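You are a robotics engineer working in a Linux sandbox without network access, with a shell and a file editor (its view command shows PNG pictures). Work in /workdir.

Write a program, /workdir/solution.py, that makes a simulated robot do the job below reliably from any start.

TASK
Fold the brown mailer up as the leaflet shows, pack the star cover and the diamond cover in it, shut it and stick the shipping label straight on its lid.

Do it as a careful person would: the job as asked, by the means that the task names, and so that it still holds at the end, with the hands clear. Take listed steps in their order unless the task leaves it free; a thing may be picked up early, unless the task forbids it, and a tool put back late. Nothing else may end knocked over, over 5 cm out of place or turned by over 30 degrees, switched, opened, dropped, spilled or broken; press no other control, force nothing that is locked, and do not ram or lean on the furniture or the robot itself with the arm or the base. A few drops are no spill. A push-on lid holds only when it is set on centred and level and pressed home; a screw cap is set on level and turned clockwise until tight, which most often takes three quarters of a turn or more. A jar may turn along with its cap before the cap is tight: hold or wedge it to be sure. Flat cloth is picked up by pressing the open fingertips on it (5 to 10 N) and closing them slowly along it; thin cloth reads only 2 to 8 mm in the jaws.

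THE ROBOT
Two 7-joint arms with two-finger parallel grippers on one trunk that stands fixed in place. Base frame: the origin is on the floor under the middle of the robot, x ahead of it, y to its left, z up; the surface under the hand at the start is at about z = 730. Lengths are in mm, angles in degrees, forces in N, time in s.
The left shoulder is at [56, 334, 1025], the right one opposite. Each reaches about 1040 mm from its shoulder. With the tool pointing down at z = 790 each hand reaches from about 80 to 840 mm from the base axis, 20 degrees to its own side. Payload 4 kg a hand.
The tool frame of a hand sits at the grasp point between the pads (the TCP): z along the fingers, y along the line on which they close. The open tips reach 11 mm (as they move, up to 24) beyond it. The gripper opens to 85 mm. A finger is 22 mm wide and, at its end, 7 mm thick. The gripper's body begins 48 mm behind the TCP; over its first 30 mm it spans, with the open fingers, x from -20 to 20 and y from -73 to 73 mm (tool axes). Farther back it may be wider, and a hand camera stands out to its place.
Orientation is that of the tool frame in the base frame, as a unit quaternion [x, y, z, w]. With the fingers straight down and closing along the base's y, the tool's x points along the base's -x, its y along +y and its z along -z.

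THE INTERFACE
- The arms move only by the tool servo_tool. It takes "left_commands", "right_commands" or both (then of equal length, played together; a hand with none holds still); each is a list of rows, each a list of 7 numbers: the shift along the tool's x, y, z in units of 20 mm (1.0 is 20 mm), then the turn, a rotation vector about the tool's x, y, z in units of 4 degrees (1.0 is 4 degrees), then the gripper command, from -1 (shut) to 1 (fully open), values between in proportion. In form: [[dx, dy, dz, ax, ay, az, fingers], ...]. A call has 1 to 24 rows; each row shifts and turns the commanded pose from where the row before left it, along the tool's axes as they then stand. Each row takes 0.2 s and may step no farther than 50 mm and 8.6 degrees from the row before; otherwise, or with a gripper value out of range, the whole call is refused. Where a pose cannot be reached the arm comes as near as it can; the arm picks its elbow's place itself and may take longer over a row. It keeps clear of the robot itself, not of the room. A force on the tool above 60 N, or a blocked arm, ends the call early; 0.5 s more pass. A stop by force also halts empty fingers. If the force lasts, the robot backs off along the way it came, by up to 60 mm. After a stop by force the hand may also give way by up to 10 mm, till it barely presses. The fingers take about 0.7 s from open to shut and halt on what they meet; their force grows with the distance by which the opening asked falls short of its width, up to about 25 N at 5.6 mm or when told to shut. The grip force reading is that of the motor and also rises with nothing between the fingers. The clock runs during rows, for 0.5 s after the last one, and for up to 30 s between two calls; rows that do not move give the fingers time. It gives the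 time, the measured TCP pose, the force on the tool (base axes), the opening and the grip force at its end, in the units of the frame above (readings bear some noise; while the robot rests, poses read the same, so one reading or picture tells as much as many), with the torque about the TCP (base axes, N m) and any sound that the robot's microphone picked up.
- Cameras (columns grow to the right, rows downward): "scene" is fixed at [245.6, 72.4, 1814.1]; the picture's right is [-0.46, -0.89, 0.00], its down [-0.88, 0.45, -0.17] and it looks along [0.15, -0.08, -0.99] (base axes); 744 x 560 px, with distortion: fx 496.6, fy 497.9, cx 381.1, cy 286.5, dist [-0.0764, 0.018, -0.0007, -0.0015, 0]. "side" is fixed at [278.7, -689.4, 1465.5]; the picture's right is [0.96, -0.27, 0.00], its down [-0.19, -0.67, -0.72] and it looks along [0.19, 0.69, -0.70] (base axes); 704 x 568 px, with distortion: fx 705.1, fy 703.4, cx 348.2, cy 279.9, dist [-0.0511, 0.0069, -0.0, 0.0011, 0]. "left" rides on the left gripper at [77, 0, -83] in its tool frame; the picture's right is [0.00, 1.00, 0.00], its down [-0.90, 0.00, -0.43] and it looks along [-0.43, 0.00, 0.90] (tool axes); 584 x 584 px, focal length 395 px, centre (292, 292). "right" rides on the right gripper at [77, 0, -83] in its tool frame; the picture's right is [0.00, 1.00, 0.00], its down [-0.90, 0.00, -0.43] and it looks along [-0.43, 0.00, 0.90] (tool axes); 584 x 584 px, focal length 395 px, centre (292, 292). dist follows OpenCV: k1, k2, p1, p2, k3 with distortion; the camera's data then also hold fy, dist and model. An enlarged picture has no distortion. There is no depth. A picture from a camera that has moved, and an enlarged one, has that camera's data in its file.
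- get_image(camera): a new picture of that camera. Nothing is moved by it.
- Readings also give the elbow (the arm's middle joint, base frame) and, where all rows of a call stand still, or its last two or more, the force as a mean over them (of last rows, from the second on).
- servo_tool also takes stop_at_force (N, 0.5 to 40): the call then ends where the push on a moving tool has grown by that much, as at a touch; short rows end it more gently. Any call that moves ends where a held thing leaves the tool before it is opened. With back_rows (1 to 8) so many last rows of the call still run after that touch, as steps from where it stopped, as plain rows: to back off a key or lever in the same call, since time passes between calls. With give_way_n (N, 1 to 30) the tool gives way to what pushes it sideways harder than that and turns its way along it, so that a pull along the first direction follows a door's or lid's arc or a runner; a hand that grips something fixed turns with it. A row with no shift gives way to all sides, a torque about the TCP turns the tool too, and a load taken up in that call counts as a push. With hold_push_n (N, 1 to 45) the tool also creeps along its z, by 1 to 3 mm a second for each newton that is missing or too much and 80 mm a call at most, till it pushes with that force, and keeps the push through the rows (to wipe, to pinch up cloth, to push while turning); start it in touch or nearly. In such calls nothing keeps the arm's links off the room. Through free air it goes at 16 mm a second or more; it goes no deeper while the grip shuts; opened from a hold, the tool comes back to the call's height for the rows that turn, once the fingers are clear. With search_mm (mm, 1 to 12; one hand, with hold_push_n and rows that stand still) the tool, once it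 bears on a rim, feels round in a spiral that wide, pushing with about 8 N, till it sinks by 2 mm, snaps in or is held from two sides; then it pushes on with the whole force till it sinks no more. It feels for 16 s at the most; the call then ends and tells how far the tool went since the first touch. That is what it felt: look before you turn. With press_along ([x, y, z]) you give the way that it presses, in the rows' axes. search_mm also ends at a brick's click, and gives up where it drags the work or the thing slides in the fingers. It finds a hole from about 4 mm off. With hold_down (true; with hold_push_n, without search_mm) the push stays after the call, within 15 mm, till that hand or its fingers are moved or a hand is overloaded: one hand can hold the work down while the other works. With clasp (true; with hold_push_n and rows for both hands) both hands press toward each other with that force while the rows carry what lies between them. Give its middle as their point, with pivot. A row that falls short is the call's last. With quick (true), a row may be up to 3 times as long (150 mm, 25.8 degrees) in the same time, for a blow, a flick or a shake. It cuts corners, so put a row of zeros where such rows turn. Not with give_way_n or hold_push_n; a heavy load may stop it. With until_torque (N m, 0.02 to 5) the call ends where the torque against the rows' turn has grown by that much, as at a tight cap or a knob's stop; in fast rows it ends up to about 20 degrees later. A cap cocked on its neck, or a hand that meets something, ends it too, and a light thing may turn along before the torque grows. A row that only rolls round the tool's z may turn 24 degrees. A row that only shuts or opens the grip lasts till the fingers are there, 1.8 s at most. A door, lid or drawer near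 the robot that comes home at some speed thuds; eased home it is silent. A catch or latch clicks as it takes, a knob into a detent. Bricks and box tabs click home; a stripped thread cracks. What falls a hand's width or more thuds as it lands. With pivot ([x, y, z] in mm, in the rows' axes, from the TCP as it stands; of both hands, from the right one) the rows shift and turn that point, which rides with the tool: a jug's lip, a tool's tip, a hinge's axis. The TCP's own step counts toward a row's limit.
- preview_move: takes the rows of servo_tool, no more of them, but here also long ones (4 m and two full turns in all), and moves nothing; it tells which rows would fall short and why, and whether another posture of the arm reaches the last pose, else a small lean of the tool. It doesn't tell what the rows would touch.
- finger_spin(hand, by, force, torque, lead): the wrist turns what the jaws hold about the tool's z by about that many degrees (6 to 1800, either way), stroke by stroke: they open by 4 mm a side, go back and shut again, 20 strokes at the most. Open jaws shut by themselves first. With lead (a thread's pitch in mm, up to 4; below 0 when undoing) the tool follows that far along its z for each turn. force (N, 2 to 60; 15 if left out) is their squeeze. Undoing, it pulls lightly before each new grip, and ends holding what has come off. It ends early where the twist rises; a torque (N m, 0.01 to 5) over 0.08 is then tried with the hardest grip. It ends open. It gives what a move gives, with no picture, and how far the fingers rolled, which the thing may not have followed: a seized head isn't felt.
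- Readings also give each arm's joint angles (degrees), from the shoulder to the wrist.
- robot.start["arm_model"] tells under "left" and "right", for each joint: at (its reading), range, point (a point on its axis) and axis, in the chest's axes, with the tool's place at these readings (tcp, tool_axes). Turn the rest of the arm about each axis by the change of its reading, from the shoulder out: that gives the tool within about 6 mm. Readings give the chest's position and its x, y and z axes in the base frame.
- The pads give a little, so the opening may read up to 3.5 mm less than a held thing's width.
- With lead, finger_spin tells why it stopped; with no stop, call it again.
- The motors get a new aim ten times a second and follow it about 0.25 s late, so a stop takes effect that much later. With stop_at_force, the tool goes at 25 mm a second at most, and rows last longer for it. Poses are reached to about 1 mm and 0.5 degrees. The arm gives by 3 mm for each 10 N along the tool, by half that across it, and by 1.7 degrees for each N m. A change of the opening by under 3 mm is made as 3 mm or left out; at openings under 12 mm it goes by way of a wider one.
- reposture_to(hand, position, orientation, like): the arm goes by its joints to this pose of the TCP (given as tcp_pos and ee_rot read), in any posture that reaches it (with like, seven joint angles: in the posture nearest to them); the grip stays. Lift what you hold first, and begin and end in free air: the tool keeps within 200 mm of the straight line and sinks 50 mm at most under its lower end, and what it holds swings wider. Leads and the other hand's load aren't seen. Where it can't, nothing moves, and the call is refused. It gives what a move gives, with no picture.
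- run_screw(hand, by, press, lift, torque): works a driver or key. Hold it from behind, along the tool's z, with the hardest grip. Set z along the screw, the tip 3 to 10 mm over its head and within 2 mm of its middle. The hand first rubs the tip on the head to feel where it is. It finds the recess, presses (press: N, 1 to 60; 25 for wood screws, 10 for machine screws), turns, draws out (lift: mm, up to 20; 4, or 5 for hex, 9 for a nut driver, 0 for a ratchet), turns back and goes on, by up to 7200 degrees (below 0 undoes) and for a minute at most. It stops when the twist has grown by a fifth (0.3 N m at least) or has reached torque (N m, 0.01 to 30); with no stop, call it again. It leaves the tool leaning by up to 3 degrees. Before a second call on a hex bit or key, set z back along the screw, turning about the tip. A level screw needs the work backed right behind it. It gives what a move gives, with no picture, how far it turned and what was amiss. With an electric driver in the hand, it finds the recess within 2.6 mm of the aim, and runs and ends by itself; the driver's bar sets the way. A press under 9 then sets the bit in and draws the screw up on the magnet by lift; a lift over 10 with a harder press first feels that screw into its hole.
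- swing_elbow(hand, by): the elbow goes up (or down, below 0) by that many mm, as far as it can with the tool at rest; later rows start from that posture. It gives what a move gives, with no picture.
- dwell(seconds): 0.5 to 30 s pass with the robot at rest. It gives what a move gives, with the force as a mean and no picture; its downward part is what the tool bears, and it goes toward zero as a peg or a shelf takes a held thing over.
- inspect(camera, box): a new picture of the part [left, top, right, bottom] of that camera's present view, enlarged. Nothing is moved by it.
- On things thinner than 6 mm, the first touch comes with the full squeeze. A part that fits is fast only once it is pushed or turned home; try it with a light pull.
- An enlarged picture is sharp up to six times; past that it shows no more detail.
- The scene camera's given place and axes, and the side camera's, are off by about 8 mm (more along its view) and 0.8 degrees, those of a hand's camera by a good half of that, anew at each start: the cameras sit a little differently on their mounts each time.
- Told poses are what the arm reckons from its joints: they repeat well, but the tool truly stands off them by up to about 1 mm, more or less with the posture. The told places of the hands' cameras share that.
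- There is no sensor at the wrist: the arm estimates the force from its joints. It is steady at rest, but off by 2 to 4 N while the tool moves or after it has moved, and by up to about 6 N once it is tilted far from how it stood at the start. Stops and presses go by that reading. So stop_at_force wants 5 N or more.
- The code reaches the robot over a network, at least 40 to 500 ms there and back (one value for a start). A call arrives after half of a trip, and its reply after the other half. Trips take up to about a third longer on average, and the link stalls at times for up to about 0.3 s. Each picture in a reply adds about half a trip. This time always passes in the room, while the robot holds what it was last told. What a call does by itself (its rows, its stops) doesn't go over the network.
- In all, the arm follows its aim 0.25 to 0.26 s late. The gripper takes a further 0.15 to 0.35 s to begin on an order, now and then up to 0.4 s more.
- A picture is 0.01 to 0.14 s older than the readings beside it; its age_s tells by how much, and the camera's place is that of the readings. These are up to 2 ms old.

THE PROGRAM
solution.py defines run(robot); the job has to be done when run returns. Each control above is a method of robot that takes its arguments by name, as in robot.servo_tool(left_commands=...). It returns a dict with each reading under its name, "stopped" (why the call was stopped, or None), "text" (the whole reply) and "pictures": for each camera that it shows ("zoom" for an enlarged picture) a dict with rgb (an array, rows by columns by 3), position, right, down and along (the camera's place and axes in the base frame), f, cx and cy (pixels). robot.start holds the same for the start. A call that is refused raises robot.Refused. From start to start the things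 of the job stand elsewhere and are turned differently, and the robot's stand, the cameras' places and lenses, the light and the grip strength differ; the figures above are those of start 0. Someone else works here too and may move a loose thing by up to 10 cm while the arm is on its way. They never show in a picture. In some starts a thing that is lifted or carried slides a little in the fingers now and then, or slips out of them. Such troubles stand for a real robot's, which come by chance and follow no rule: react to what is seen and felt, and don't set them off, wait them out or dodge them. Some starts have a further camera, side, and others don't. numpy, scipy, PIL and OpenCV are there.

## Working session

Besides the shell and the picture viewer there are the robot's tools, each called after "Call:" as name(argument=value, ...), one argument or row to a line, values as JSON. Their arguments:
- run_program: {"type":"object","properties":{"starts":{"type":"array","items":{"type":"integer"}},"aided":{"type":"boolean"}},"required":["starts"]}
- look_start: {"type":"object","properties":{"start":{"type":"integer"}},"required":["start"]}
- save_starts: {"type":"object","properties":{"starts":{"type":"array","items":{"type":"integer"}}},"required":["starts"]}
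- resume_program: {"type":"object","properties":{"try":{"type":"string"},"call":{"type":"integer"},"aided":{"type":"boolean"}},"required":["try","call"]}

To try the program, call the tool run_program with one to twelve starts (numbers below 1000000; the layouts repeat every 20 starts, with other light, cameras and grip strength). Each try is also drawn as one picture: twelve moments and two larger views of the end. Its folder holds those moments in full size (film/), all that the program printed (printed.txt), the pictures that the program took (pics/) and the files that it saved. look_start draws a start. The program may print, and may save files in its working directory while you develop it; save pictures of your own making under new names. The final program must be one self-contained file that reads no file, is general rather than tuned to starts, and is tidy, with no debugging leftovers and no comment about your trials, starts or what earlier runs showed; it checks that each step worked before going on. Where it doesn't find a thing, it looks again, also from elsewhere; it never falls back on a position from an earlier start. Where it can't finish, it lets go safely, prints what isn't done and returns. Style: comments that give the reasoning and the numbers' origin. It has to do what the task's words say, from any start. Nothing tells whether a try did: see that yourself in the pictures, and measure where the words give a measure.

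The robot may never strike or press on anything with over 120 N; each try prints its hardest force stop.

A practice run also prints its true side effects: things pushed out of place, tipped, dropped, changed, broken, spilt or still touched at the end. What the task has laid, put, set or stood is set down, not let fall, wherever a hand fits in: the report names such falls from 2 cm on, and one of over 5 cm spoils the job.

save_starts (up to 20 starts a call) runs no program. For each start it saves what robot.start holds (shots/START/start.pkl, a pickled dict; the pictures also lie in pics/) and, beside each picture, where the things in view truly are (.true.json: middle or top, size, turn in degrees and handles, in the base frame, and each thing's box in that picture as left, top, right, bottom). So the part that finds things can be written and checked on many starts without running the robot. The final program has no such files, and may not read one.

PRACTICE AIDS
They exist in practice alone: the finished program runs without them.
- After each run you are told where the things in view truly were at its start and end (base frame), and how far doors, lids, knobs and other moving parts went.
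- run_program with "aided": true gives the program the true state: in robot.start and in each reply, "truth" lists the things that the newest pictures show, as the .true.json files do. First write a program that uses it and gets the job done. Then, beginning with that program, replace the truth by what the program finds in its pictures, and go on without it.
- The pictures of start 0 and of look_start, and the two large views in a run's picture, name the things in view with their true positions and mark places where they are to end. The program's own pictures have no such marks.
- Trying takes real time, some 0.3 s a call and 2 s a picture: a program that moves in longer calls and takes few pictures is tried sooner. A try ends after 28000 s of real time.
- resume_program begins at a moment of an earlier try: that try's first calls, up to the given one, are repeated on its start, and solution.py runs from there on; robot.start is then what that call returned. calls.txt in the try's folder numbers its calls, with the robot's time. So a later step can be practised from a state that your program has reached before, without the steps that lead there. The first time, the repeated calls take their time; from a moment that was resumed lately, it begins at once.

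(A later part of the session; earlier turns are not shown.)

View /tmp/a.png

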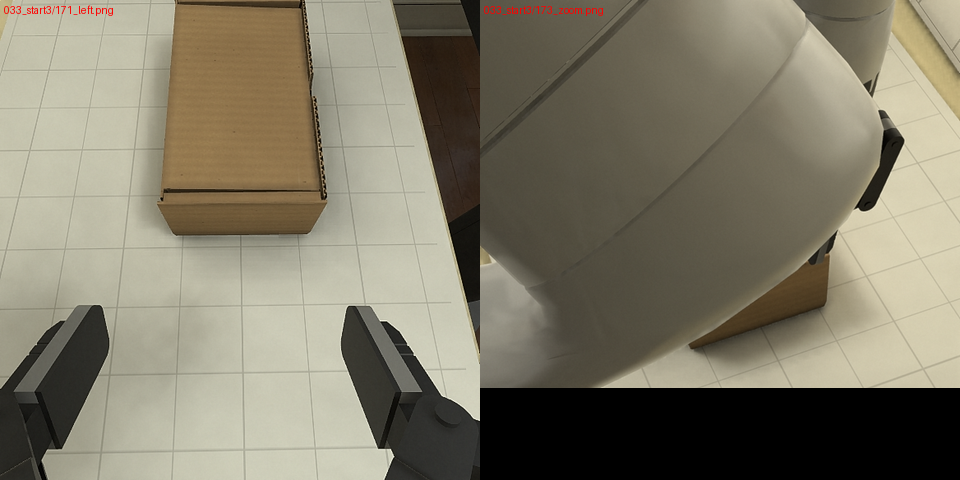

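```bash
cd /workdir/dev; ls; cat a_base.py
```

```text
a_base.py
blank.png
c_steps.py
dbg.py
e1.py
go.sh
lib0.py
log.sh
mk.sh
mock.py
mont.py
run_dev.py
t.py
from collections import namedtuple

import cv2
import numpy as np
from scipy.spatial.transform import Rotation

HANDS = ("left", "right")
SIDE = {"left": -1, "right": 1}          # sign of u on each hand's own side
OTHER = {"left": "right", "right": "left"}
UP = np.array([0.0, 0.0, 1.0])


class Trouble(Exception):
    """A step did not work; the message says what was seen or felt."""


# ---------------------------------------------------------------- geometry

def sin(degrees):
    return np.sin(np.radians(degrees))


def cos(degrees):
    return np.cos(np.radians(degrees))


def wrap(degrees):
    return (degrees + 180.0) % 360.0 - 180.0


def unit(vector):
    vector = np.asarray(vector, float)
    return vector / np.linalg.norm(vector)


def turn(axis, degrees):
    return Rotation.from_rotvec(unit(axis) * np.radians(degrees)).as_matrix()


def turn_vector(matrix):
    return np.degrees(Rotation.from_matrix(matrix).as_rotvec())


def from_turn_vector(vector):
    return Rotation.from_rotvec(np.radians(vector)).as_matrix()


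class Place:
    """Level axes on the board: u to the right, v away from the robot, w up."""

    def __init__(self, origin, yaw):
        self.origin = np.array(origin, float)
        self.yaw = wrap(yaw)
        self.axes = turn(UP, yaw)

    def point(self, u, v, w):
        return self.origin + self.axes @ [u, v, w]

    def way(self, u, v, w):
        return self.axes @ unit([u, v, w])

    def local(self, point):
        return (np.asarray(point) - self.origin) @ self.axes

    def shifted(self, u, v, w=0.0):
        return Place(self.point(u, v, w), self.yaw)

    def tool(self, fingers, camera):
        """Tool axes with the fingers along one direction, the camera toward another."""
        z = self.way(*fingers)
        y = unit(np.cross(z, self.way(*camera)))
        return np.column_stack([np.cross(y, z), y, z])


# ---------------------------------------------------------------- the hands

FAST, SLOW, CREEP = 40.0, 12.0, 4.0      # mm a row: free air, near things, in touch
OPEN, SHUT = 85.0, 0.0
FINGER_HALF_WIDTH, FINGER_THICKNESS = 11.0, 7.0
DOWN = np.diag([-1.0, 1.0, -1.0])        # fingers down, camera toward the robot

Pose = namedtuple("Pose", "tcp axes grip step")


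def tip_reach(grip):
    """How far the tips stand beyond the TCP: they swing on 57.5 mm links,
    from 11 mm when open to 24 mm when shut."""
    return np.sqrt(57.5 ** 2 - (grip / 2 - 5.5) ** 2) - 33.0


def tips_at(point, axes, grip, step=FAST, across=(0.0, 0.0)):
    """The pose that puts the spot `across` (tool x, y) of the tips' plane on a point."""
    return Pose(point - axes @ [*across, tip_reach(grip)], axes, grip, step)


def moved(pose, shift, step=None, grip=None):
    return Pose(pose.tcp + shift, pose.axes, pose.grip if grip is None else grip,
                step or pose.step)


def lean_and_roll(hand, axes):
    """Split tool axes into a lean from the vertical and a roll.

    The wrist's stop lies where the camera points about 37 degrees outward of
    the robot, so the roll is counted from there and no path turns through it.
    """
    normal = np.cross(-UP, axes[:, 2])
    angle = np.degrees(np.arctan2(np.linalg.norm(normal), -axes[2, 2]))
    lean = normal * angle / max(np.linalg.norm(normal), 1e-9)
    level = from_turn_vector(lean).T @ axes @ DOWN
    inward = -SIDE[hand] * np.degrees(np.arctan2(level[1, 0], level[0, 0]))
    return np.array([lean[0], lean[1], (inward + 37.0) % 360.0 - 37.0])


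def tool_axes(hand, angles):
    return from_turn_vector([*angles[:2], 0.0]) @ turn(UP, -SIDE[hand] * angles[2]) @ DOWN


class Hands:
    """Plays paths of poses on both arms and keeps track of what they were told."""

    def __init__(self, robot):
        self.robot = robot
        self.reading = robot.start
        self.heard = ""
        self.told = {}
        for hand in HANDS:
            width = self.width(hand)
            self.told[hand] = Pose(*self.measured(hand), min(width, OPEN) * (width > 12), FAST)

    def call(self, control, **arguments):
        reply = getattr(self.robot, control)(**arguments)
        if "left_tcp_pos" in reply:
            self.reading = reply
        self.heard += reply["text"]
        return reply

    def measured(self, hand):
        return (np.array(self.reading[hand + "_tcp_pos"], float),
                Rotation.from_quat(self.reading[hand + "_ee_rot"]).as_matrix())

    def width(self, hand):
        return self.reading[hand + "_gripper_width"]

    def force(self, hand):
        return np.array(self.reading[hand + "_contact_force"], float)

    def _restart(self, hand, grip=None):
        told = self.told[hand]
        self.told[hand] = Pose(*self.measured(hand), told.grip if grip is None else grip, told.step)

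    def _divide(self, paths):
        """Cut the paths into rows; both hands reach their n-th poses together."""
        rows, last = [], {hand: self.told[hand] for hand in paths}
        for leg in range(max(map(len, paths.values()))):
            goal = {hand: path[min(leg, len(path) - 1)] for hand, path in paths.items()}
            begin = {hand: lean_and_roll(hand, last[hand].axes) for hand in paths}
            swing = {hand: lean_and_roll(hand, goal[hand].axes) - begin[hand] for hand in paths}
            count = int(np.ceil(max(
                max(np.linalg.norm(goal[hand].tcp - last[hand].tcp) / goal[hand].step,
                    np.linalg.norm(swing[hand]) / 7.0, 1.0) for hand in paths) - 1e-6))
            for part in np.arange(1, count + 1) / count:
                rows.append((leg, {hand: goal[hand]._replace(
                    tcp=last[hand].tcp + part * (goal[hand].tcp - last[hand].tcp),
                    axes=tool_axes(hand, begin[hand] + part * swing[hand])) for hand in paths}))
            last = goal
        return rows

    def move(self, stop_at_force=None, **paths):
        """Play a list of poses for one hand or both. True if a wanted touch ended it."""
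        options = {"stop_at_force": stop_at_force} if stop_at_force else {}
        rows = self._divide(paths)
        while rows:
            batch, rows = rows[:24], rows[24:]
            commands = {}
            for hand in paths:
                poses = [self.told[hand]] + [row[hand] for _, row in batch]
                commands[hand + "_commands"] = [
                    [*map(float, (new.tcp - old.tcp) @ old.axes / 20.0),
                     *map(float, turn_vector(old.axes.T @ new.axes) / 4.0),
                     float(2.0 * new.grip / OPEN - 1.0)] for old, new in zip(poses, poses[1:])]
            reply = self.call("servo_tool", **commands, **options)
            self.told.update(batch[-1][1])
            stopped = reply["stopped"]
            if not stopped and "out of reach" not in reply["text"]:
                continue
            # After a stop the robot counts its rows from where the hands stand.
            numbers = [int(word) for word in (stopped or "").split()[:5] if word.isdigit()]
            leg, row = batch[min(numbers[0], len(batch)) - 1 if numbers else -1]
            paths = {hand: paths.get(hand, [self.told[hand]]) for hand in HANDS}
            for hand in HANDS:
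                self._restart(hand, row.get(hand, self.told[hand]).grip)
            if stopped and "left the tool" in stopped:
                # Card that springs off a finger reads like a lost load: go on.
                paths = {hand: path[min(leg, len(path) - 1):] for hand, path in paths.items()}
                rows = self._divide(paths)
            elif stopped and stop_at_force:
                return True
            else:
                raise Trouble(stopped or "a hand could not reach its pose")
        return False

    def grip(self, hand, opening):
        """Open or shut the fingers where they are and give the width that they reach."""
        self.move(**{hand: [self.told[hand]._replace(grip=opening)] * 2})
        return self.width(hand)

    def wait(self, seconds):
        self.call("dwell", seconds=seconds)
```

```bash
cd /workdir/dev; cat c_steps.py
```

```text
# ---------------------------------------------------------------- folding

CARD = 3.0                # thickness of the board that the mailer is cut from
HALF_U, HALF_V = 103.3, 57.4      # the floor, crease to crease
WALL = 63.0
FRONT, BACK = -1, 1


def wall_axes(end, angle):
    """Crease point, way up and inward normal of the front or back wall (box axes)."""
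    return (np.array([0.0, end * HALF_V, CARD / 2]), np.array([0.0, end * cos(angle), sin(angle)]),
            np.array([0.0, -end * sin(angle), cos(angle)]))


def leaning(box, hand, lean, camera=(0, -1, 0)):
    """Tool axes with the wrist leaning out to the hand's own side."""
    return box.tool((-SIDE[hand] * sin(lean), 0, -cos(lean)), camera)


def finger_at(point, axes, grip, toward, step=SLOW, face=0.0):
    """The pose that puts the tip of one finger, the one lying `toward`, on a point.

    face = 0 means the edge of its pad, face = 1 the edge of its back.
    """
    across = np.sign(axes[:, 1] @ toward) * (grip / 2 + face * FINGER_THICKNESS)
    return tips_at(point, axes, grip, step, (0.0, across))


def slide_blank(hands, blank, goal):
    """Press both hands on the flat blank and slide it to another place."""
    hub, radius = np.array([0.0, 25.0, CARD]), 120.0
    swing = wrap(goal.yaw - blank.yaw)
    count = int(abs(swing) // 6) + 1
    paths = {}
    for hand in HANDS:
        track = []
        for part in np.linspace(0, 1, count + 1):
            pair = Place((1 - part) * blank.point(*hub) + part * goal.point(*hub),
                         -90.0 + (part - 0.5) * swing)
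            axes = pair.tool((0, 0, -1), (-SIDE[hand] * sin(35), -cos(35), 0))
            track.append(tips_at(pair.point(SIDE[hand] * radius, 0, -3.5), axes, SHUT, SLOW))
        paths[hand] = [moved(track[0], 60 * UP, FAST), moved(track[0], 12 * UP, FAST), track[0],
                       *track, track[-1], moved(track[-1], 12 * UP), moved(track[-1], 60 * UP, FAST)]
    hands.move(**paths)


def wall_pinch(box, hand, angle, grip=SHUT, step=SLOW, out=0.0):
    """The pose that holds the front wall while it stands at an angle."""
    crease, up, _ = wall_axes(FRONT, angle)
    side = np.array([SIDE[hand], 0.0, 0.0])
    u, lean = (-25, 0) if hand == "right" else (-65, 10)
    wrist = up * cos(lean) + side * sin(lean)
    return tips_at(box.point(*(crease + [u, 0, 0] + 28 * up + out * wrist)),
                   box.tool(-wrist, -side), grip, step)


def raise_front_wall(hands, box):
    """Left hand pins the floor; the right one lifts the overhanging wall and pinches it."""
    pin = tips_at(box.point(-80, 24, CARD), leaning(box, "left", 35, (1, 0, 0)), 50, SLOW,
                  (-FINGER_HALF_WIDTH, 0))
    axes = box.tool((0, sin(15), -cos(15)), (-1, 0, 0))

    def pad(radius, angle, step):
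        crease, up, inward = wall_axes(FRONT, angle)
        spot = crease + [-25, 0, 0] + radius * up - inward * CARD / 2
        return finger_at(box.point(*spot), axes, 64, box.way(0, -1, 0), step)

    ready = pad(72, -4.2, SLOW)
    hands.move(left=[moved(pin, 60 * UP, FAST), moved(pin, 15 * UP, FAST), moved(pin, -10 * UP)],
               right=[moved(ready, 70 * UP, FAST), moved(ready, 20 * UP, FAST), ready])
    show('ready')
    hands.move(right=[pad(61, -5, CREEP), pad(57.5, -2, 2), pad(57, 5, CREEP), pad(56, 15, CREEP), pad(55, 28, 6),
                      pad(54, 42, 8), pad(51, 58, SLOW), pad(46, 75, SLOW)])
    show('pushed')
    hands.move(right=[wall_pinch(box, "right", 75, 20, 6), wall_pinch(box, "right", 75)])
    hands.move(left=[moved(pin, 15 * UP), moved(pin, box.axes @ [-100, 40, 90], FAST)])
    show('pinched')
    if hands.width("right") < 1.5:
        raise Trouble("the front wall is not in the fingers")


def wall_swing(box, hand, begin, end, press=0.0):
    count = int(abs(end - begin) // 7) + 1
    return [moved(wall_pinch(box, hand, angle), -press * UP)
            for angle in np.linspace(begin, end, count + 1)[1:]]


def floor_pin(box, hand, out, step=SLOW, wide=False):
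    """Both open fingertips on the floor, the wrist leaning over the front wall, clear of the lid."""
    axes = box.tool((0, sin(28), -cos(28)), (0, -1, 0))
    u, grip = (0, OPEN) if wide else (SIDE[hand] * 28, 54)
    pose = tips_at(box.point(u, -20 if wide else -14, CARD), axes, grip, step, (FINGER_HALF_WIDTH, 0))
    return moved(pose, out * (UP if out < 0 else box.way(0, -0.3, 1)))


def raise_back_wall(hands, box):
    """The right hand lifts the blank by its front wall; the left one gets under the back wall."""

    def bar(u, v, w, behind=22, above=18, step=SLOW):
        axes = box.tool((cos(above) * cos(behind), -cos(above) * sin(behind), -sin(above)), UP)
        return tips_at(box.point(u, v, w), axes, SHUT, step)

    hands.move(left=[bar(-185, 125, 120, step=FAST), bar(-185, 125, 27, step=FAST)])
    hands.wait(6)
    high = wall_pinch(box.shifted(0, 0, 80), "right", 68, step=20)
    high = high._replace(axes=turn(box.way(0, 1, 0), 10) @ high.axes)
    hands.move(right=wall_swing(box, "right", 137, 80) + [high])
    show('lifted')
    hands.move(left=[bar(-80, 112, 27, step=25)])
    show('under')
    hands.move(right=[wall_pinch(box, "right", 98), moved(wall_pinch(box, "right", 120), -3 * UP),
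                      moved(wall_pinch(box, "right", 128), -3 * UP)],
               left=[bar(-80, 108, 50), bar(-80, 92, 60), bar(-80, 78, 62, 26)])
    show('first push')
    hands.move(right=[wall_pinch(box, "right", 105), wall_pinch(box, "right", 82)],
               left=[bar(-80, 100, 45), bar(-80, 114, 27)])
    show('prop')
    hands.grip("right", 40)
    hands.move(right=[wall_pinch(box, "right", 82, 40, FAST, 70), floor_pin(box, "right", 100, FAST, True),
                      floor_pin(box, "right", 20, FAST, True), floor_pin(box, "right", -12, SLOW, True)])
    show('pinned')
    hands.move(left=[bar(-80, 95, 45), bar(-80, 68, 52, 30, 20), bar(-78, 44, 53, 35, 28),
                     bar(-72, 26, 46, 40, 38), bar(-70, 12, 34, 45, 46), bar(-70, 6, 22, 45, 50)])
    show('second push')
    hands.wait(10)
    hands.move(left=[bar(-72, 22, 44, 42, 40), bar(-78, 44, 55, 35, 28), bar(-80, 75, 52, 30, 20), bar(-90, 95, 48),
                     bar(-190, 120, 48, step=FAST)])
    show('back up')


def fold_ear(hands, box, hand, end):
    """Sweep one ear round its crease, then pinch it nearly flat against its wall."""

    def at(u, v, w, grip=SHUT, step=SLOW, lean=45):
        return tips_at(box.point(SIDE[hand] * u, end * v, w), leaning(box, hand, lean, UP), grip, step)

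    hands.move(**{hand: [at(172, 105, 95, step=FAST), at(155, 105, 40, step=FAST), at(142, 95, 24),
                         at(140, 62, 24), at(132, 42, 24),
                         *[at(120, 33 + grip / 2, 22, grip) for grip in (0, 14, 24, 34, 44, 44)],
                         at(72, 53, 20, 44, lean=55)]})
    show('astride', (hand,))
    hands.move(**{hand: [at(72, 53, 20, 16, lean=55)] * 10})
    show('deep', (hand,))
    hands.move(**{hand: [*[at(72, 60.5 - grip / 2, 20, grip, lean=55) for grip in (20, 25, 30, 35, 40)],
                         at(112, 40, 44, 40, lean=55), at(175, 40, 90, 40, FAST)]})
    show('ear', (hand,))


def take_front_wall(hands, box, hand, angle):
    hands.move(**{hand: [wall_pinch(box, hand, angle, 40, FAST, 90), wall_pinch(box, hand, angle, 40, 25)]})
    hands.grip(hand, SHUT)


def leave_front_wall(hands, box, hand, angle):
    hands.move(**{hand: [wall_pinch(box, hand, angle)]})
    hands.grip(hand, 40)
    hands.move(**{hand: [wall_pinch(box, hand, angle, 40, FAST, 90)]})


def hold_ears(hands, box, hand):
    """Pinch the tips of both ears of one side and pull them down: that sets both walls upright."""
    axes = box.tool((0, sin(30), -cos(30)), (0, -1, 0))
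    pose = tips_at(box.point(SIDE[hand] * 100, 7, 22), axes, SHUT, SLOW)
    hands.move(**{hand: [moved(pose, 90 * UP, FAST, 44), moved(pose, 0, 25, 44)]})
    hands.grip(hand, SHUT)
    show('ears pinched', (hand,))
    hands.move(**{hand: [moved(pose, -depth * UP, CREEP) for depth in (20, 20, 20, 13)]})
    show('ears down', (hand,))


def tipped(box, pose, side, angle):
    """A holding pose, turned about the floor's far edge so that this side rises."""
    edge, swing = box.point(-side * HALF_U, 0, 0), turn(box.way(0, -side, 0), angle)
    return pose._replace(tcp=edge + swing @ (pose.tcp - edge), axes=swing @ pose.axes, step=SLOW)


def roll_pose(box, hand, u, w, lean, step=SLOW, grip=38.0):
    """The half-open hand with the tip of its upper finger at u (from the middle) and w."""
    return finger_at(box.point(SIDE[hand] * u, 0, w), leaning(box, hand, lean), grip,
                     box.way(-SIDE[hand], 0, 0), step)


def raise_side(hands, box, hand, hold, hold_tipped):
    """The other hand tips the box; this one gets under the side flap and ploughs it upright."""
    holder = OTHER[hand]

    def blade(u, w, step):
        return tips_at(box.point(SIDE[hand] * u, 0, w), leaning(box, hand, 35, UP), SHUT, step)

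    hands.move(**{holder: [tipped(box, hold_tipped, SIDE[hand], 19)], hand: [blade(268, 105, FAST)]})
    hands.move(**{hand: [blade(236, 50, 25), blade(208, 50, SLOW)]})
    show('under')
    hands.move(**{holder: [moved(hold, -3 * UP)], hand: [blade(175, 70, SLOW)]})
    show('ramp')
    turned = tips_at(box.point(SIDE[hand] * 150, 0, 82), leaning(box, hand, 40), SHUT, SLOW)
    hands.move(**{hand: [turned, roll_pose(box, hand, 135, 92, 40)]})
    show('turned')
    for u, w, lean in ((105, 95, 40), (84, 90, 40)):
        hands.move(**{hand: [roll_pose(box, hand, u, w, lean)]})
        show(f'roll {u} {w}')


def straddle(box, hand, grip, w, lean=35, step=SLOW, u=None):
    """Astride a side wall, the outer pad on the wall's outside, the wrist leaning to the front."""
    u = u or min(100.0, 105.5 - grip / 2)
    return tips_at(box.point(SIDE[hand] * u, 0.45 * lean, w),
                   box.tool((0, sin(lean), -cos(lean)), (0, -1, 0)), grip, step)


def roll_side(hands, box, hand):
    hands.heard = ""
    hands.move(**{hand: [roll_pose(box, hand, 70, 76, 30, SLOW, 42), roll_pose(box, hand, 64, 60, 12, SLOW, 42),
                         *[straddle(box, hand, grip, w, lean, 6) for grip, w, lean in (
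                             (42, 51, 6), (37, 49, 12), (32, 46, 18), (27, 44, 24), (23, 42, 30), (27, 34, 35), (30, 27, 35))]]})
    show('rolled')
    for attempt in range(3):
        hands.move(**{hand: [straddle(box, hand, opening, 26) for opening in (25, 20, 15, SHUT, SHUT, SHUT)]})
        show('closed')
        hands.move(**{hand: [straddle(box, hand, SHUT, 3, step=CREEP),
                             *[straddle(box, hand, 14, w) for w in (2, 1, 0, -1, -3, -5)], straddle(box, hand, 14, 30)]})
        show('seated')
        if "click" in hands.heard:
            return
    raise Trouble("no click")


def pack_cover(hands, cover, box, level):
    take = tips_at(cover.point(0, 0, 8), cover.tool((0, 0, -1), (0, -1, 0)), 54, SLOW)._replace(grip=72)
    hands.move(left=[moved(take, 110 * UP, FAST), moved(take, 30 * UP, FAST), take])
    hands.grip("left", 48)
    show('cover held', L1)
    put = tips_at(box.point(0, 0, max(level + 9, 20)), box.tool((0, 0, -1), (1, 0, 0)), 54, SLOW)._replace(grip=48)
    hands.move(left=[moved(take, 100 * UP, 25, 48), moved(put, box.axes @ [-200, -50, 85 - level], 30),
                     moved(put, box.axes @ [0, -50, 85 - level], 30), moved(put, (70 - level) * UP, 25), moved(put, 20 * UP), moved(put, 0, 6)])
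    show('cover down', L1)
    hands.grip("left", 60)
    hands.move(left=[moved(put, 30 * UP, SLOW, 60), moved(put, (70 - level) * UP, 25, 60), moved(put, box.axes @ [0, -60, 90 - level], FAST, 60), moved(put, box.axes @ [-200, -60, 90 - level], FAST, 60)])
    show('cover left', L1); print({k:(v['centre'],v['yaw']) for k,v in TH.items() if 'cover' in k})


# ---------------------------------------------------------------- the lid

LID, FLAP = 111.5, 56.0


def forward(elevation):
    """A direction that points to the robot and so many degrees upward (box axes)."""
    return np.array([0.0, -cos(elevation), sin(elevation)])


def flap_crease(u, opening):
    return np.array([u, HALF_V, CARD / 2 + WALL]) + LID * forward(opening)


def flap_pinch(box, hand, u, opening, fold, tips, grip=SHUT, step=SLOW):
    """The pose that holds the tuck flap from its edge, the tips so far from its crease."""
    along = forward(opening - fold)
    return tips_at(box.point(*(flap_crease(u, opening) + tips * along)),
                   box.tool(-along, (-SIDE[hand], 0, 0)), SHUT, step)._replace(grip=grip)


def hold_side(hands, box, hand):
    """Pinch a finished side wall; the light box slides into line with the pads."""
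    above = straddle(box, hand, 34, 90, step=FAST, u=100)
    hands.move(**{hand: [moved(above, box.axes @ [SIDE[hand] * 60, -60, 10]), moved(above, box.axes @ [0, -50, 0]),
                         straddle(box, hand, 34, 32, step=25, u=100)]})
    hands.grip(hand, SHUT)
    hands.move(**{hand: [straddle(box, hand, SHUT, 28)]})
    show('side held', (hand,), False)


def leave_side(hands, box, hand):
    hands.grip(hand, 30)
    above = straddle(box, hand, 30, 90, step=25, u=100)
    hands.move(**{hand: [moved(above, box.axes @ [0, -50, 0]), moved(above, box.axes @ [SIDE[hand] * 90, -60, 30], FAST)]})


def wing_pinch(box, hand, opening, fold, grip=SHUT, out=0.0, step=SLOW):
    """The pose that holds a wing by its outer corner while lid and wing stand at these angles."""
    along = forward(opening)
    across = cos(fold) * np.array([SIDE[hand], 0, 0]) + sin(fold) * forward(opening - 90)
    wrist = cos(40) * along + sin(40) * across
    spot = flap_crease(SIDE[hand] * 92, opening) - 49 * along + 32 * across + out * wrist
    return tips_at(box.point(*spot), box.tool(-wrist, along), SHUT, step)._replace(grip=grip)


def fold_wing(hands, box, hand, opening):
    def at(u, v, grip=60, step=SLOW, w=0):
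        """The front finger's pad at u beyond the crease and v before the lid."""
        return tips_at(box.point(SIDE[hand] * (92 + u), HALF_V - v + grip / 2, 120 + w),
                       leaning(box, hand, 55, UP), grip, step)

    hands.move(**{hand: [wing_pinch(box, hand, opening, 0, 70, 90, FAST), wing_pinch(box, hand, opening, 0, 70, 0, 25)]})
    hands.grip(hand, SHUT)
    hands.move(**{hand: [wing_pinch(box, hand, 90 + (opening - 90) * max(0, 1 - fold / 60), fold)
                         for fold in (*range(0, 120, 7), *[119] * 10)]})
    show('turned')
    hands.move(**{hand: [wing_pinch(box, hand, 90, fold) for fold in range(112, 64, -7)]})
    hands.grip(hand, 24)
    hands.move(**{hand: [wing_pinch(box, hand, 90, 70, 24, 55, 25), at(75, 50, step=FAST, w=40), at(50, 27, step=25)]})
    show('left', snap=False)
    hands.move(**{hand: [at(-12, 28), *[at(-12, 28, grip) for grip in (50, 40, 31, 31)], at(-28, 28, 31)]})
    show('astride', snap=False)
    hands.move(**{hand: [at(-28, grip - 2.5, grip) for grip in (28, 22, *[16] * 10)]})
    show('deep', snap=False)
    hands.move(**{hand: [*[at(-28, grip - 2, grip) for grip in (20, 25, 30, 35, 40)],
                         at(15, 38, 40), at(80, 38, 40, FAST)]})
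    show('wing', snap=False)


def backstop(box, hand, u, ahead=0.0, out=0.0, step=SLOW):
    """Shut fingertips against the middle of the back wall."""
    axes = box.tool((-SIDE[hand] * cos(35) * cos(35), -cos(35) * sin(35), -sin(35)), UP)
    return moved(tips_at(box.point(u + SIDE[hand] * 9, HALF_V + 10.8 - ahead, 42), axes, SHUT, step), -out * axes[:, 2])


def crease_flap(hands, box, hand, u):
    above = flap_pinch(box, hand, u, 93, 0, 75, OPEN, FAST)
    hands.move(**{hand: [moved(above, box.axes @ [SIDE[hand] * 110, -20, 0]), above, flap_pinch(box, hand, u, 93, 0, 18, OPEN, 25)]})
    hands.grip(hand, SHUT)
    track = [flap_pinch(box, hand, u, 90 + 38 * part, 102 * part, 18) for part in np.linspace(0, 1, 11)]
    hands.move(**{hand: track})
    show('creased')
    hands.wait(6)
    hands.move(**{hand: [flap_pinch(box, hand, u, 128 - 18 * part, 102 - 46 * part, 18) for part in np.linspace(0, 1, 6)]})
    hands.grip(hand, 30)
    clear = flap_pinch(box, hand, u, 110, 56, 75, 30, 25)
    hands.move(**{hand: [clear, moved(clear, box.axes @ [SIDE[hand] * 220, -40, 0], FAST)]})
    show('flap free')


def astride_corner(box, hand, u, opening, fold, on_lid, on_flap, off=0.0, step=SLOW):
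    """One fingertip on the lid's outside, the other on the flap's, each so far from their crease."""
    crease = flap_crease(u, opening)
    rear = crease - on_lid * forward(opening) + (CARD / 2 + off) * forward(opening + 90)
    front = crease + on_flap * forward(opening - fold) + CARD / 2 * forward(opening - fold + 90)
    axes = box.tool(np.cross([1, 0, 0], front - rear), (-SIDE[hand], 0, 0))
    return tips_at(box.point(*(front + rear) / 2), axes, np.linalg.norm(front - rear), step)


def lid_hook(box, hand, u, opening, on_lid, lean, off=0.0, grip=OPEN, step=SLOW):
    """The open hand with the tip of its rear finger on the lid's outside."""
    spot = flap_crease(u, opening) - on_lid * forward(opening) + (CARD / 2 + off) * forward(opening + 90)
    return finger_at(box.point(*spot), box.tool((0, sin(lean), -cos(lean)), (-SIDE[hand], 0, 0)), grip,
                     box.way(0, 1, 0), step)


def close_lid(hands, box, hand, u):
    def push(opening, step=SLOW):
        on_flap, lean = np.interp(opening, (60, 90), (12, 40)), np.interp(opening, (42, 90), (-17, 15))
        spot = flap_crease(u, opening) + on_flap * forward(opening - 50) + CARD / 2 * forward(opening + 40)
        return finger_at(box.point(*spot), box.tool((0, sin(lean), -cos(lean)), (-SIDE[hand], 0, 0)), 22,
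                         box.way(0, -1, 0), step, 0.5)

    behind = moved(push(112, FAST), 45 * box.way(0, 1, 0))
    hands.move(**{hand: [moved(behind, box.axes @ [SIDE[hand] * 170, 0, 10]), behind,
                         *[push(opening) for opening in range(112, 41, -10)],
                         *[astride_corner(box, hand, u, 42, 50, reach + 3, reach - 3) for reach in (20, 27, 33, 39, 39)]]})
    show('pulled')
    other = OTHER[hand]
    hands.move(**{other: [moved(backstop(box, other, u, -15, 60, FAST), box.axes @ [SIDE[other] * 130, 0, 40]),
                          backstop(box, other, u, -15, 30, FAST), backstop(box, other, u, -10), backstop(box, other, u, step=CREEP)]})
    hands.move(**{hand: [astride_corner(box, hand, u, 42, fold, 42, 36) for fold in (58, 69, 79, 88, 96, 104, 112, 120, 120)],
                  other: [backstop(box, other, u, ahead) for ahead in (1, 2, 3, 4, 5, 6, 7, 7, 7)]})
    show('flap bent')
    hands.move(**{hand: [astride_corner(box, hand, u, opening, 120, 42, 36, step=6) for opening in (35, 28, 22)]})
    show('flap in')
    hands.move(**{hand: [lid_hook(box, hand, u, opening, 40, lean, grip=grip) for opening, lean, grip in (
        (21, 30, 50), (20, 22, 55), (18, 14, 60), (15, 4, 60), (11, -4, 60), (7, -8, 60), (3, -10, 60), (-2, -10, 60), (-7, -10, 60))]})
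    show('home')
    hands.wait(5)
    hands.move(**{hand: [moved(hands.told[hand], 20 * UP, CREEP), moved(hands.told[hand], 90 * UP, FAST)]})
    show('let go')
```

```bash
cd /workdir/dev; cat dbg.py e1.py run_dev.py go.sh log.sh t.py
```

```text
# ---- development only
np.set_printoptions(precision=1,suppress=True,linewidth=200)
import builtins, traceback, pickle
MOCK=globals().get('MOCK',False)
_log=None if MOCK else open('log.txt','w')
def print(*a):
    if MOCK: builtins.print(*a)
    else: _log.write(' '.join(str(x) for x in a)+'\n'); _log.flush()
TH={}; NC=[0]; _call=Hands.call; HH=[]
def _note(r):
    for t in r.get('truth',[]) or []: TH[t['name'].replace('brown mailer ','')]=dict(t,nc=NC[0])
def _c(s,control,**k):
    r=_call(s,control,**k); NC[0]+=1; _note(r)
    if r.get('stopped') and 'stop_at_force' not in k: print('  stopped:',r['stopped'][11:90])
    for l in r['text'].split('\n'):
        if control!='get_image' and control!='inspect' and l.strip() and not l.startswith(('time_s','left_','right_','chest','left joints','right joints','stopped')): print('  !',NC[0],l[:220])
    return r
Hands.call=_c
_init=Hands.__init__
def _i(s,robot): _init(s,robot); _note(robot.start); HH[:]=[s]
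Hands.__init__=_i
LASTA={}
def astr():
    m=TH.get('brown mailer')
    if not m: return ''
    A={''.join(w[0] for w in n.split()):round(t['now']) for n,t in sorted(TH.items()) if 'now' in t and t['nc']==NC[0]}
    M=Place(m['centre'],m['yaw'])
    for k,e,sg in (('bw','back',1),('fw','front',-1)):
        if k not in A and not m['tilt']:
            for sd in('left','right'):
                t=TH.get(f'{sd} {e} ear')
                if t and t['nc']==NC[0] and 'centre' in t:
                    p=M.local(t['centre']); A[k+'~']=round(np.degrees(np.arctan2(p[2],sg*p[1]-57.4)-np.arctan2(25*sin(t['now']),30.5)))
    A['M']=f"{[round(x) for x in m['centre']]}{m['yaw']:.0f}t{m['tilt']}".replace(' ','')+('?' if m['nc']!=NC[0] else '')
    out=[f'{k}={v}' for k,v in A.items() if (v!=LASTA.get(k) if k=='M' else abs(v-LASTA.get(k,0))>1)]
    LASTA.update({k:v for k,v in A.items() if f'{k}={v}' in out})
    return ' '.join(out)
def I(a): return ','.join(str(int(round(x))) for x in a)
def show(tag,hs=HANDS,snap=True):
    s=HH[0]
    print(f"[{NC[0]} {s.reading['time_s']:.0f}s]",tag,*[f"{h[0]}:d{I(s.measured(h)[0]-s.told[h].tcp)} F{I(s.force(h))} w{s.width(h):.1f}" for h in hs],astr(),s.robot.report() if MOCK else '')
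    if MOCK and snap: s.robot.snap(tag)
def true_place(name='brown mailer'):
    m=TH[name]; return Place([*m['centre'][:2],738.7],m['yaw'])
CAMS={}
def zoom(cam,p,half):
    if MOCK: return
    s=HH[0]
    if cam not in CAMS: CAMS[cam]=s.robot.start['pictures'][cam] if cam in s.robot.start.get('pictures',{}) else s.call('get_image',camera=cam)['pictures'][cam]
    c=CAMS[cam]; d=np.array(p)-c['position']; z=d@c['along']; u=c['cx']+c['f']*(d@c['right'])/z; v=c['cy']+c['f']*(d@c['down'])/z; k=c['f']*half/z
    H,W=c['rgb'].shape[:2]
    return s.call('inspect',camera=cam,box=[int(max(0,u-k*1.3)),int(max(0,v-k)),int(min(W,u+k*1.3)),int(min(H,v+k))])
R1=('right',); L1=('left',)
def board_place():
    c=true_place('shipping label'); return c.shifted(-335,-24)
def st1(H):
    B=board_place()
    for i in range(6):
        M=true_place(); d=wrap(B.yaw-M.yaw); u,v,_=B.local(M.origin)
        if abs(d)<2 and abs(u)<12 and abs(v+33)<5: break
        if abs(d)>25:
            g=Place(B.point(6,75,0),M.yaw+np.clip(d,-65,65)).shifted(0,-45)
        else: g=B.shifted(0,-35)
        slide_blank(H,M,g); show('slid',()); print('  goal',g.origin,g.yaw)
    raise_front_wall(H,M)
    W=Place(B.point(-14,np.clip(480-B.origin[0],-60,50),0),B.yaw)
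    H.move(right=[wall_pinch(W,'right',75)]+wall_swing(W,'right',75,137,3)); show('137')
def st2(H):
    raise_back_wall(H,true_place())
def st3(H):
    M=true_place()
    H.move(left=[moved(H.told['left'],60*UP,FAST)],right=[moved(H.told['right'],25*UP),floor_pin(M,'right',15),floor_pin(M,'right',15),floor_pin(M,'right',-10)]); fold_ear(H,M,'left',BACK); fold_ear(H,M,'left',FRONT)
    H.move(right=[floor_pin(M,'right',15),floor_pin(M,'right',110,FAST)])
    H.move(left=[floor_pin(M,'left',110,FAST),floor_pin(M,'left',20,FAST),floor_pin(M,'left',-10)],right=[tips_at(M.point(185,0,120),leaning(M,'right',45,UP),SHUT)])
    show('swapped')
    M=true_place(); fold_ear(H,M,'right',BACK); fold_ear(H,M,'right',FRONT)
def st4(H):
    M=true_place(); H.move(left=[floor_pin(M,'left',15),floor_pin(M,'left',100,FAST)],right=[tips_at(M.point(250,0,130),leaning(M,'right',35,UP),SHUT)]); show('free',())
    M=true_place(); hold_ears(H,M,'left')
def st5(H):
    M=true_place(); hold=H.told['left']
    raise_side(H,M,'right',moved(hold,3*UP),hold)
def st6(H):
    M=true_place(); roll_side(H,M,'right')
def st7(H):
    H.grip('left',30); H.grip('right',SHUT); M=true_place()
    H.move(left=[moved(H.told['left'],100*UP,FAST),tips_at(M.point(-250,0,130),leaning(M,'left',35,UP),SHUT)])
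    hold=H.told['right']; raise_side(H,M,'left',hold,hold); M=true_place(); roll_side(H,M,'left')
def st8(H):
    M=true_place()
    leave_side(H,M,'left'); fold_wing(H,M,'left',113)
    hold_side(H,M,'left'); leave_side(H,M,'right'); fold_wing(H,M,'right',90)
def st9(H):
    M=true_place(); crease_flap(H,M,'right',55); leave_side(H,M,'left')
def st10(H):
    pack_cover(H,true_place('star cover'),true_place(),3); pack_cover(H,true_place('diamond cover'),true_place(),22)
def st11(H):
    M=true_place()
    close_lid(H,M.shifted(0,float(__import__('os').environ.get('DV',0))),'right',10)
    H.move(left=[backstop(M,'left',10,-10,90,25),tips_at(M.point(-190,0,150),leaning(M,'left',45,UP),OPEN)],right=[H.told['right'],moved(H.told['right'],M.axes@[200,0,60])])
    H.call('get_image',camera='left'); zoom('side',true_place().point(0,0,60),150); show('end')
    B=board_place(); H.move(right=[tips_at(B.point(335,10,150),B.tool((0,sin(35),-cos(35)),(0,-1,0)),OPEN)]); H.call('get_image',camera='right')
STAGES=[st1,st2,st3,st4,st5,st6,st7,st8,st9,st10,st11]

def run(robot):
    H=Hands(robot); NC[0]=CALL0
    for h,t in (TOLD or {}).items(): H.told[h]=Pose(np.array(t[0]),np.array(t[1]),t[2],t[3])
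    try:
        for i in range(FIRST,min(LAST,len(STAGES))):
            STAGES[i](H); print(f'--- stage {i+1} ends at call {NC[0]}')
            open(f'stage{i+1}.txt','w').write(f'CALL0={NC[0]}\nTOLD='+repr({h:(t.tcp.tolist(),t.axes.tolist(),float(t.grip),float(t.step)) for h,t in H.told.items()})+'\n')
    except Trouble as e: print('TROUBLE',str(e)[:100]); show('error')
    except Exception: print(traceback.format_exc()[-600:]); show('error')
#!/bin/bash
# go.sh first last [run number to resume]
cd /workdir/dev
( cat a_base.py c_steps.py dbg.py e1.py run_dev.py; echo "FIRST,LAST=$1,$2"; echo "CALL0=0; TOLD=None"; [ -n "$3" ] && cat ../runs/$3_*/stage$1.txt ) > ../solution.py
python3 -m py_compile ../solution.py; grep ^CALL0 ../solution.py | tail -1
#!/bin/bash
cd /workdir; for d in $(ls -d runs/*|tail -${1:-1}); do echo $d; cat $d/log.txt; done; date +%T
d=$(ls -d runs/*|tail -1); f=$(ls $d/pics/*.png 2>/dev/null | grep -v /000_); [ -n "$f" ] && python3 dev/mont.py ${2:-3} ${3:-400} $f
import sys,pickle,os
sys.path.insert(0,'/workdir/dev'); from mock import *
# usage: t.py start first last [sheet kwargs] [mock kwargs]
st,a,b=map(int,sys.argv[1:4]); kw=eval(f'dict({sys.argv[4]})') if len(sys.argv)>4 else {}; mk=eval(f'dict({sys.argv[5]})') if len(sys.argv)>5 else {}
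G={'MOCK':True}; exec(compile(''.join(open('/workdir/dev/'+f).read() for f in('a_base.py','c_steps.py','dbg.py','e1.py')),'all','exec'),G)
r=Mock(st,**mk); told=None
if a>0: z,told=pickle.load(open(f'/tmp/m{st}_{a}.pkl','rb')); r.load(z)
H=G['Hands'](r)
if told: H.told={h:G['Pose'](*t) for h,t in told.items()}
try:
    for i in range(a,b):
        G['STAGES'][i](H); pickle.dump((r.save(),{h:tuple(t) for h,t in H.told.items()}),open(f'/tmp/m{st}_{i+1}.pkl','wb'))
except G['Trouble'] as e: print('TROUBLE',e); G['show']('trouble')
if kw:
    sel=kw.pop('sel',None); r.sheet([r.frames[i] for i in sel] if sel else None,**kw)
```

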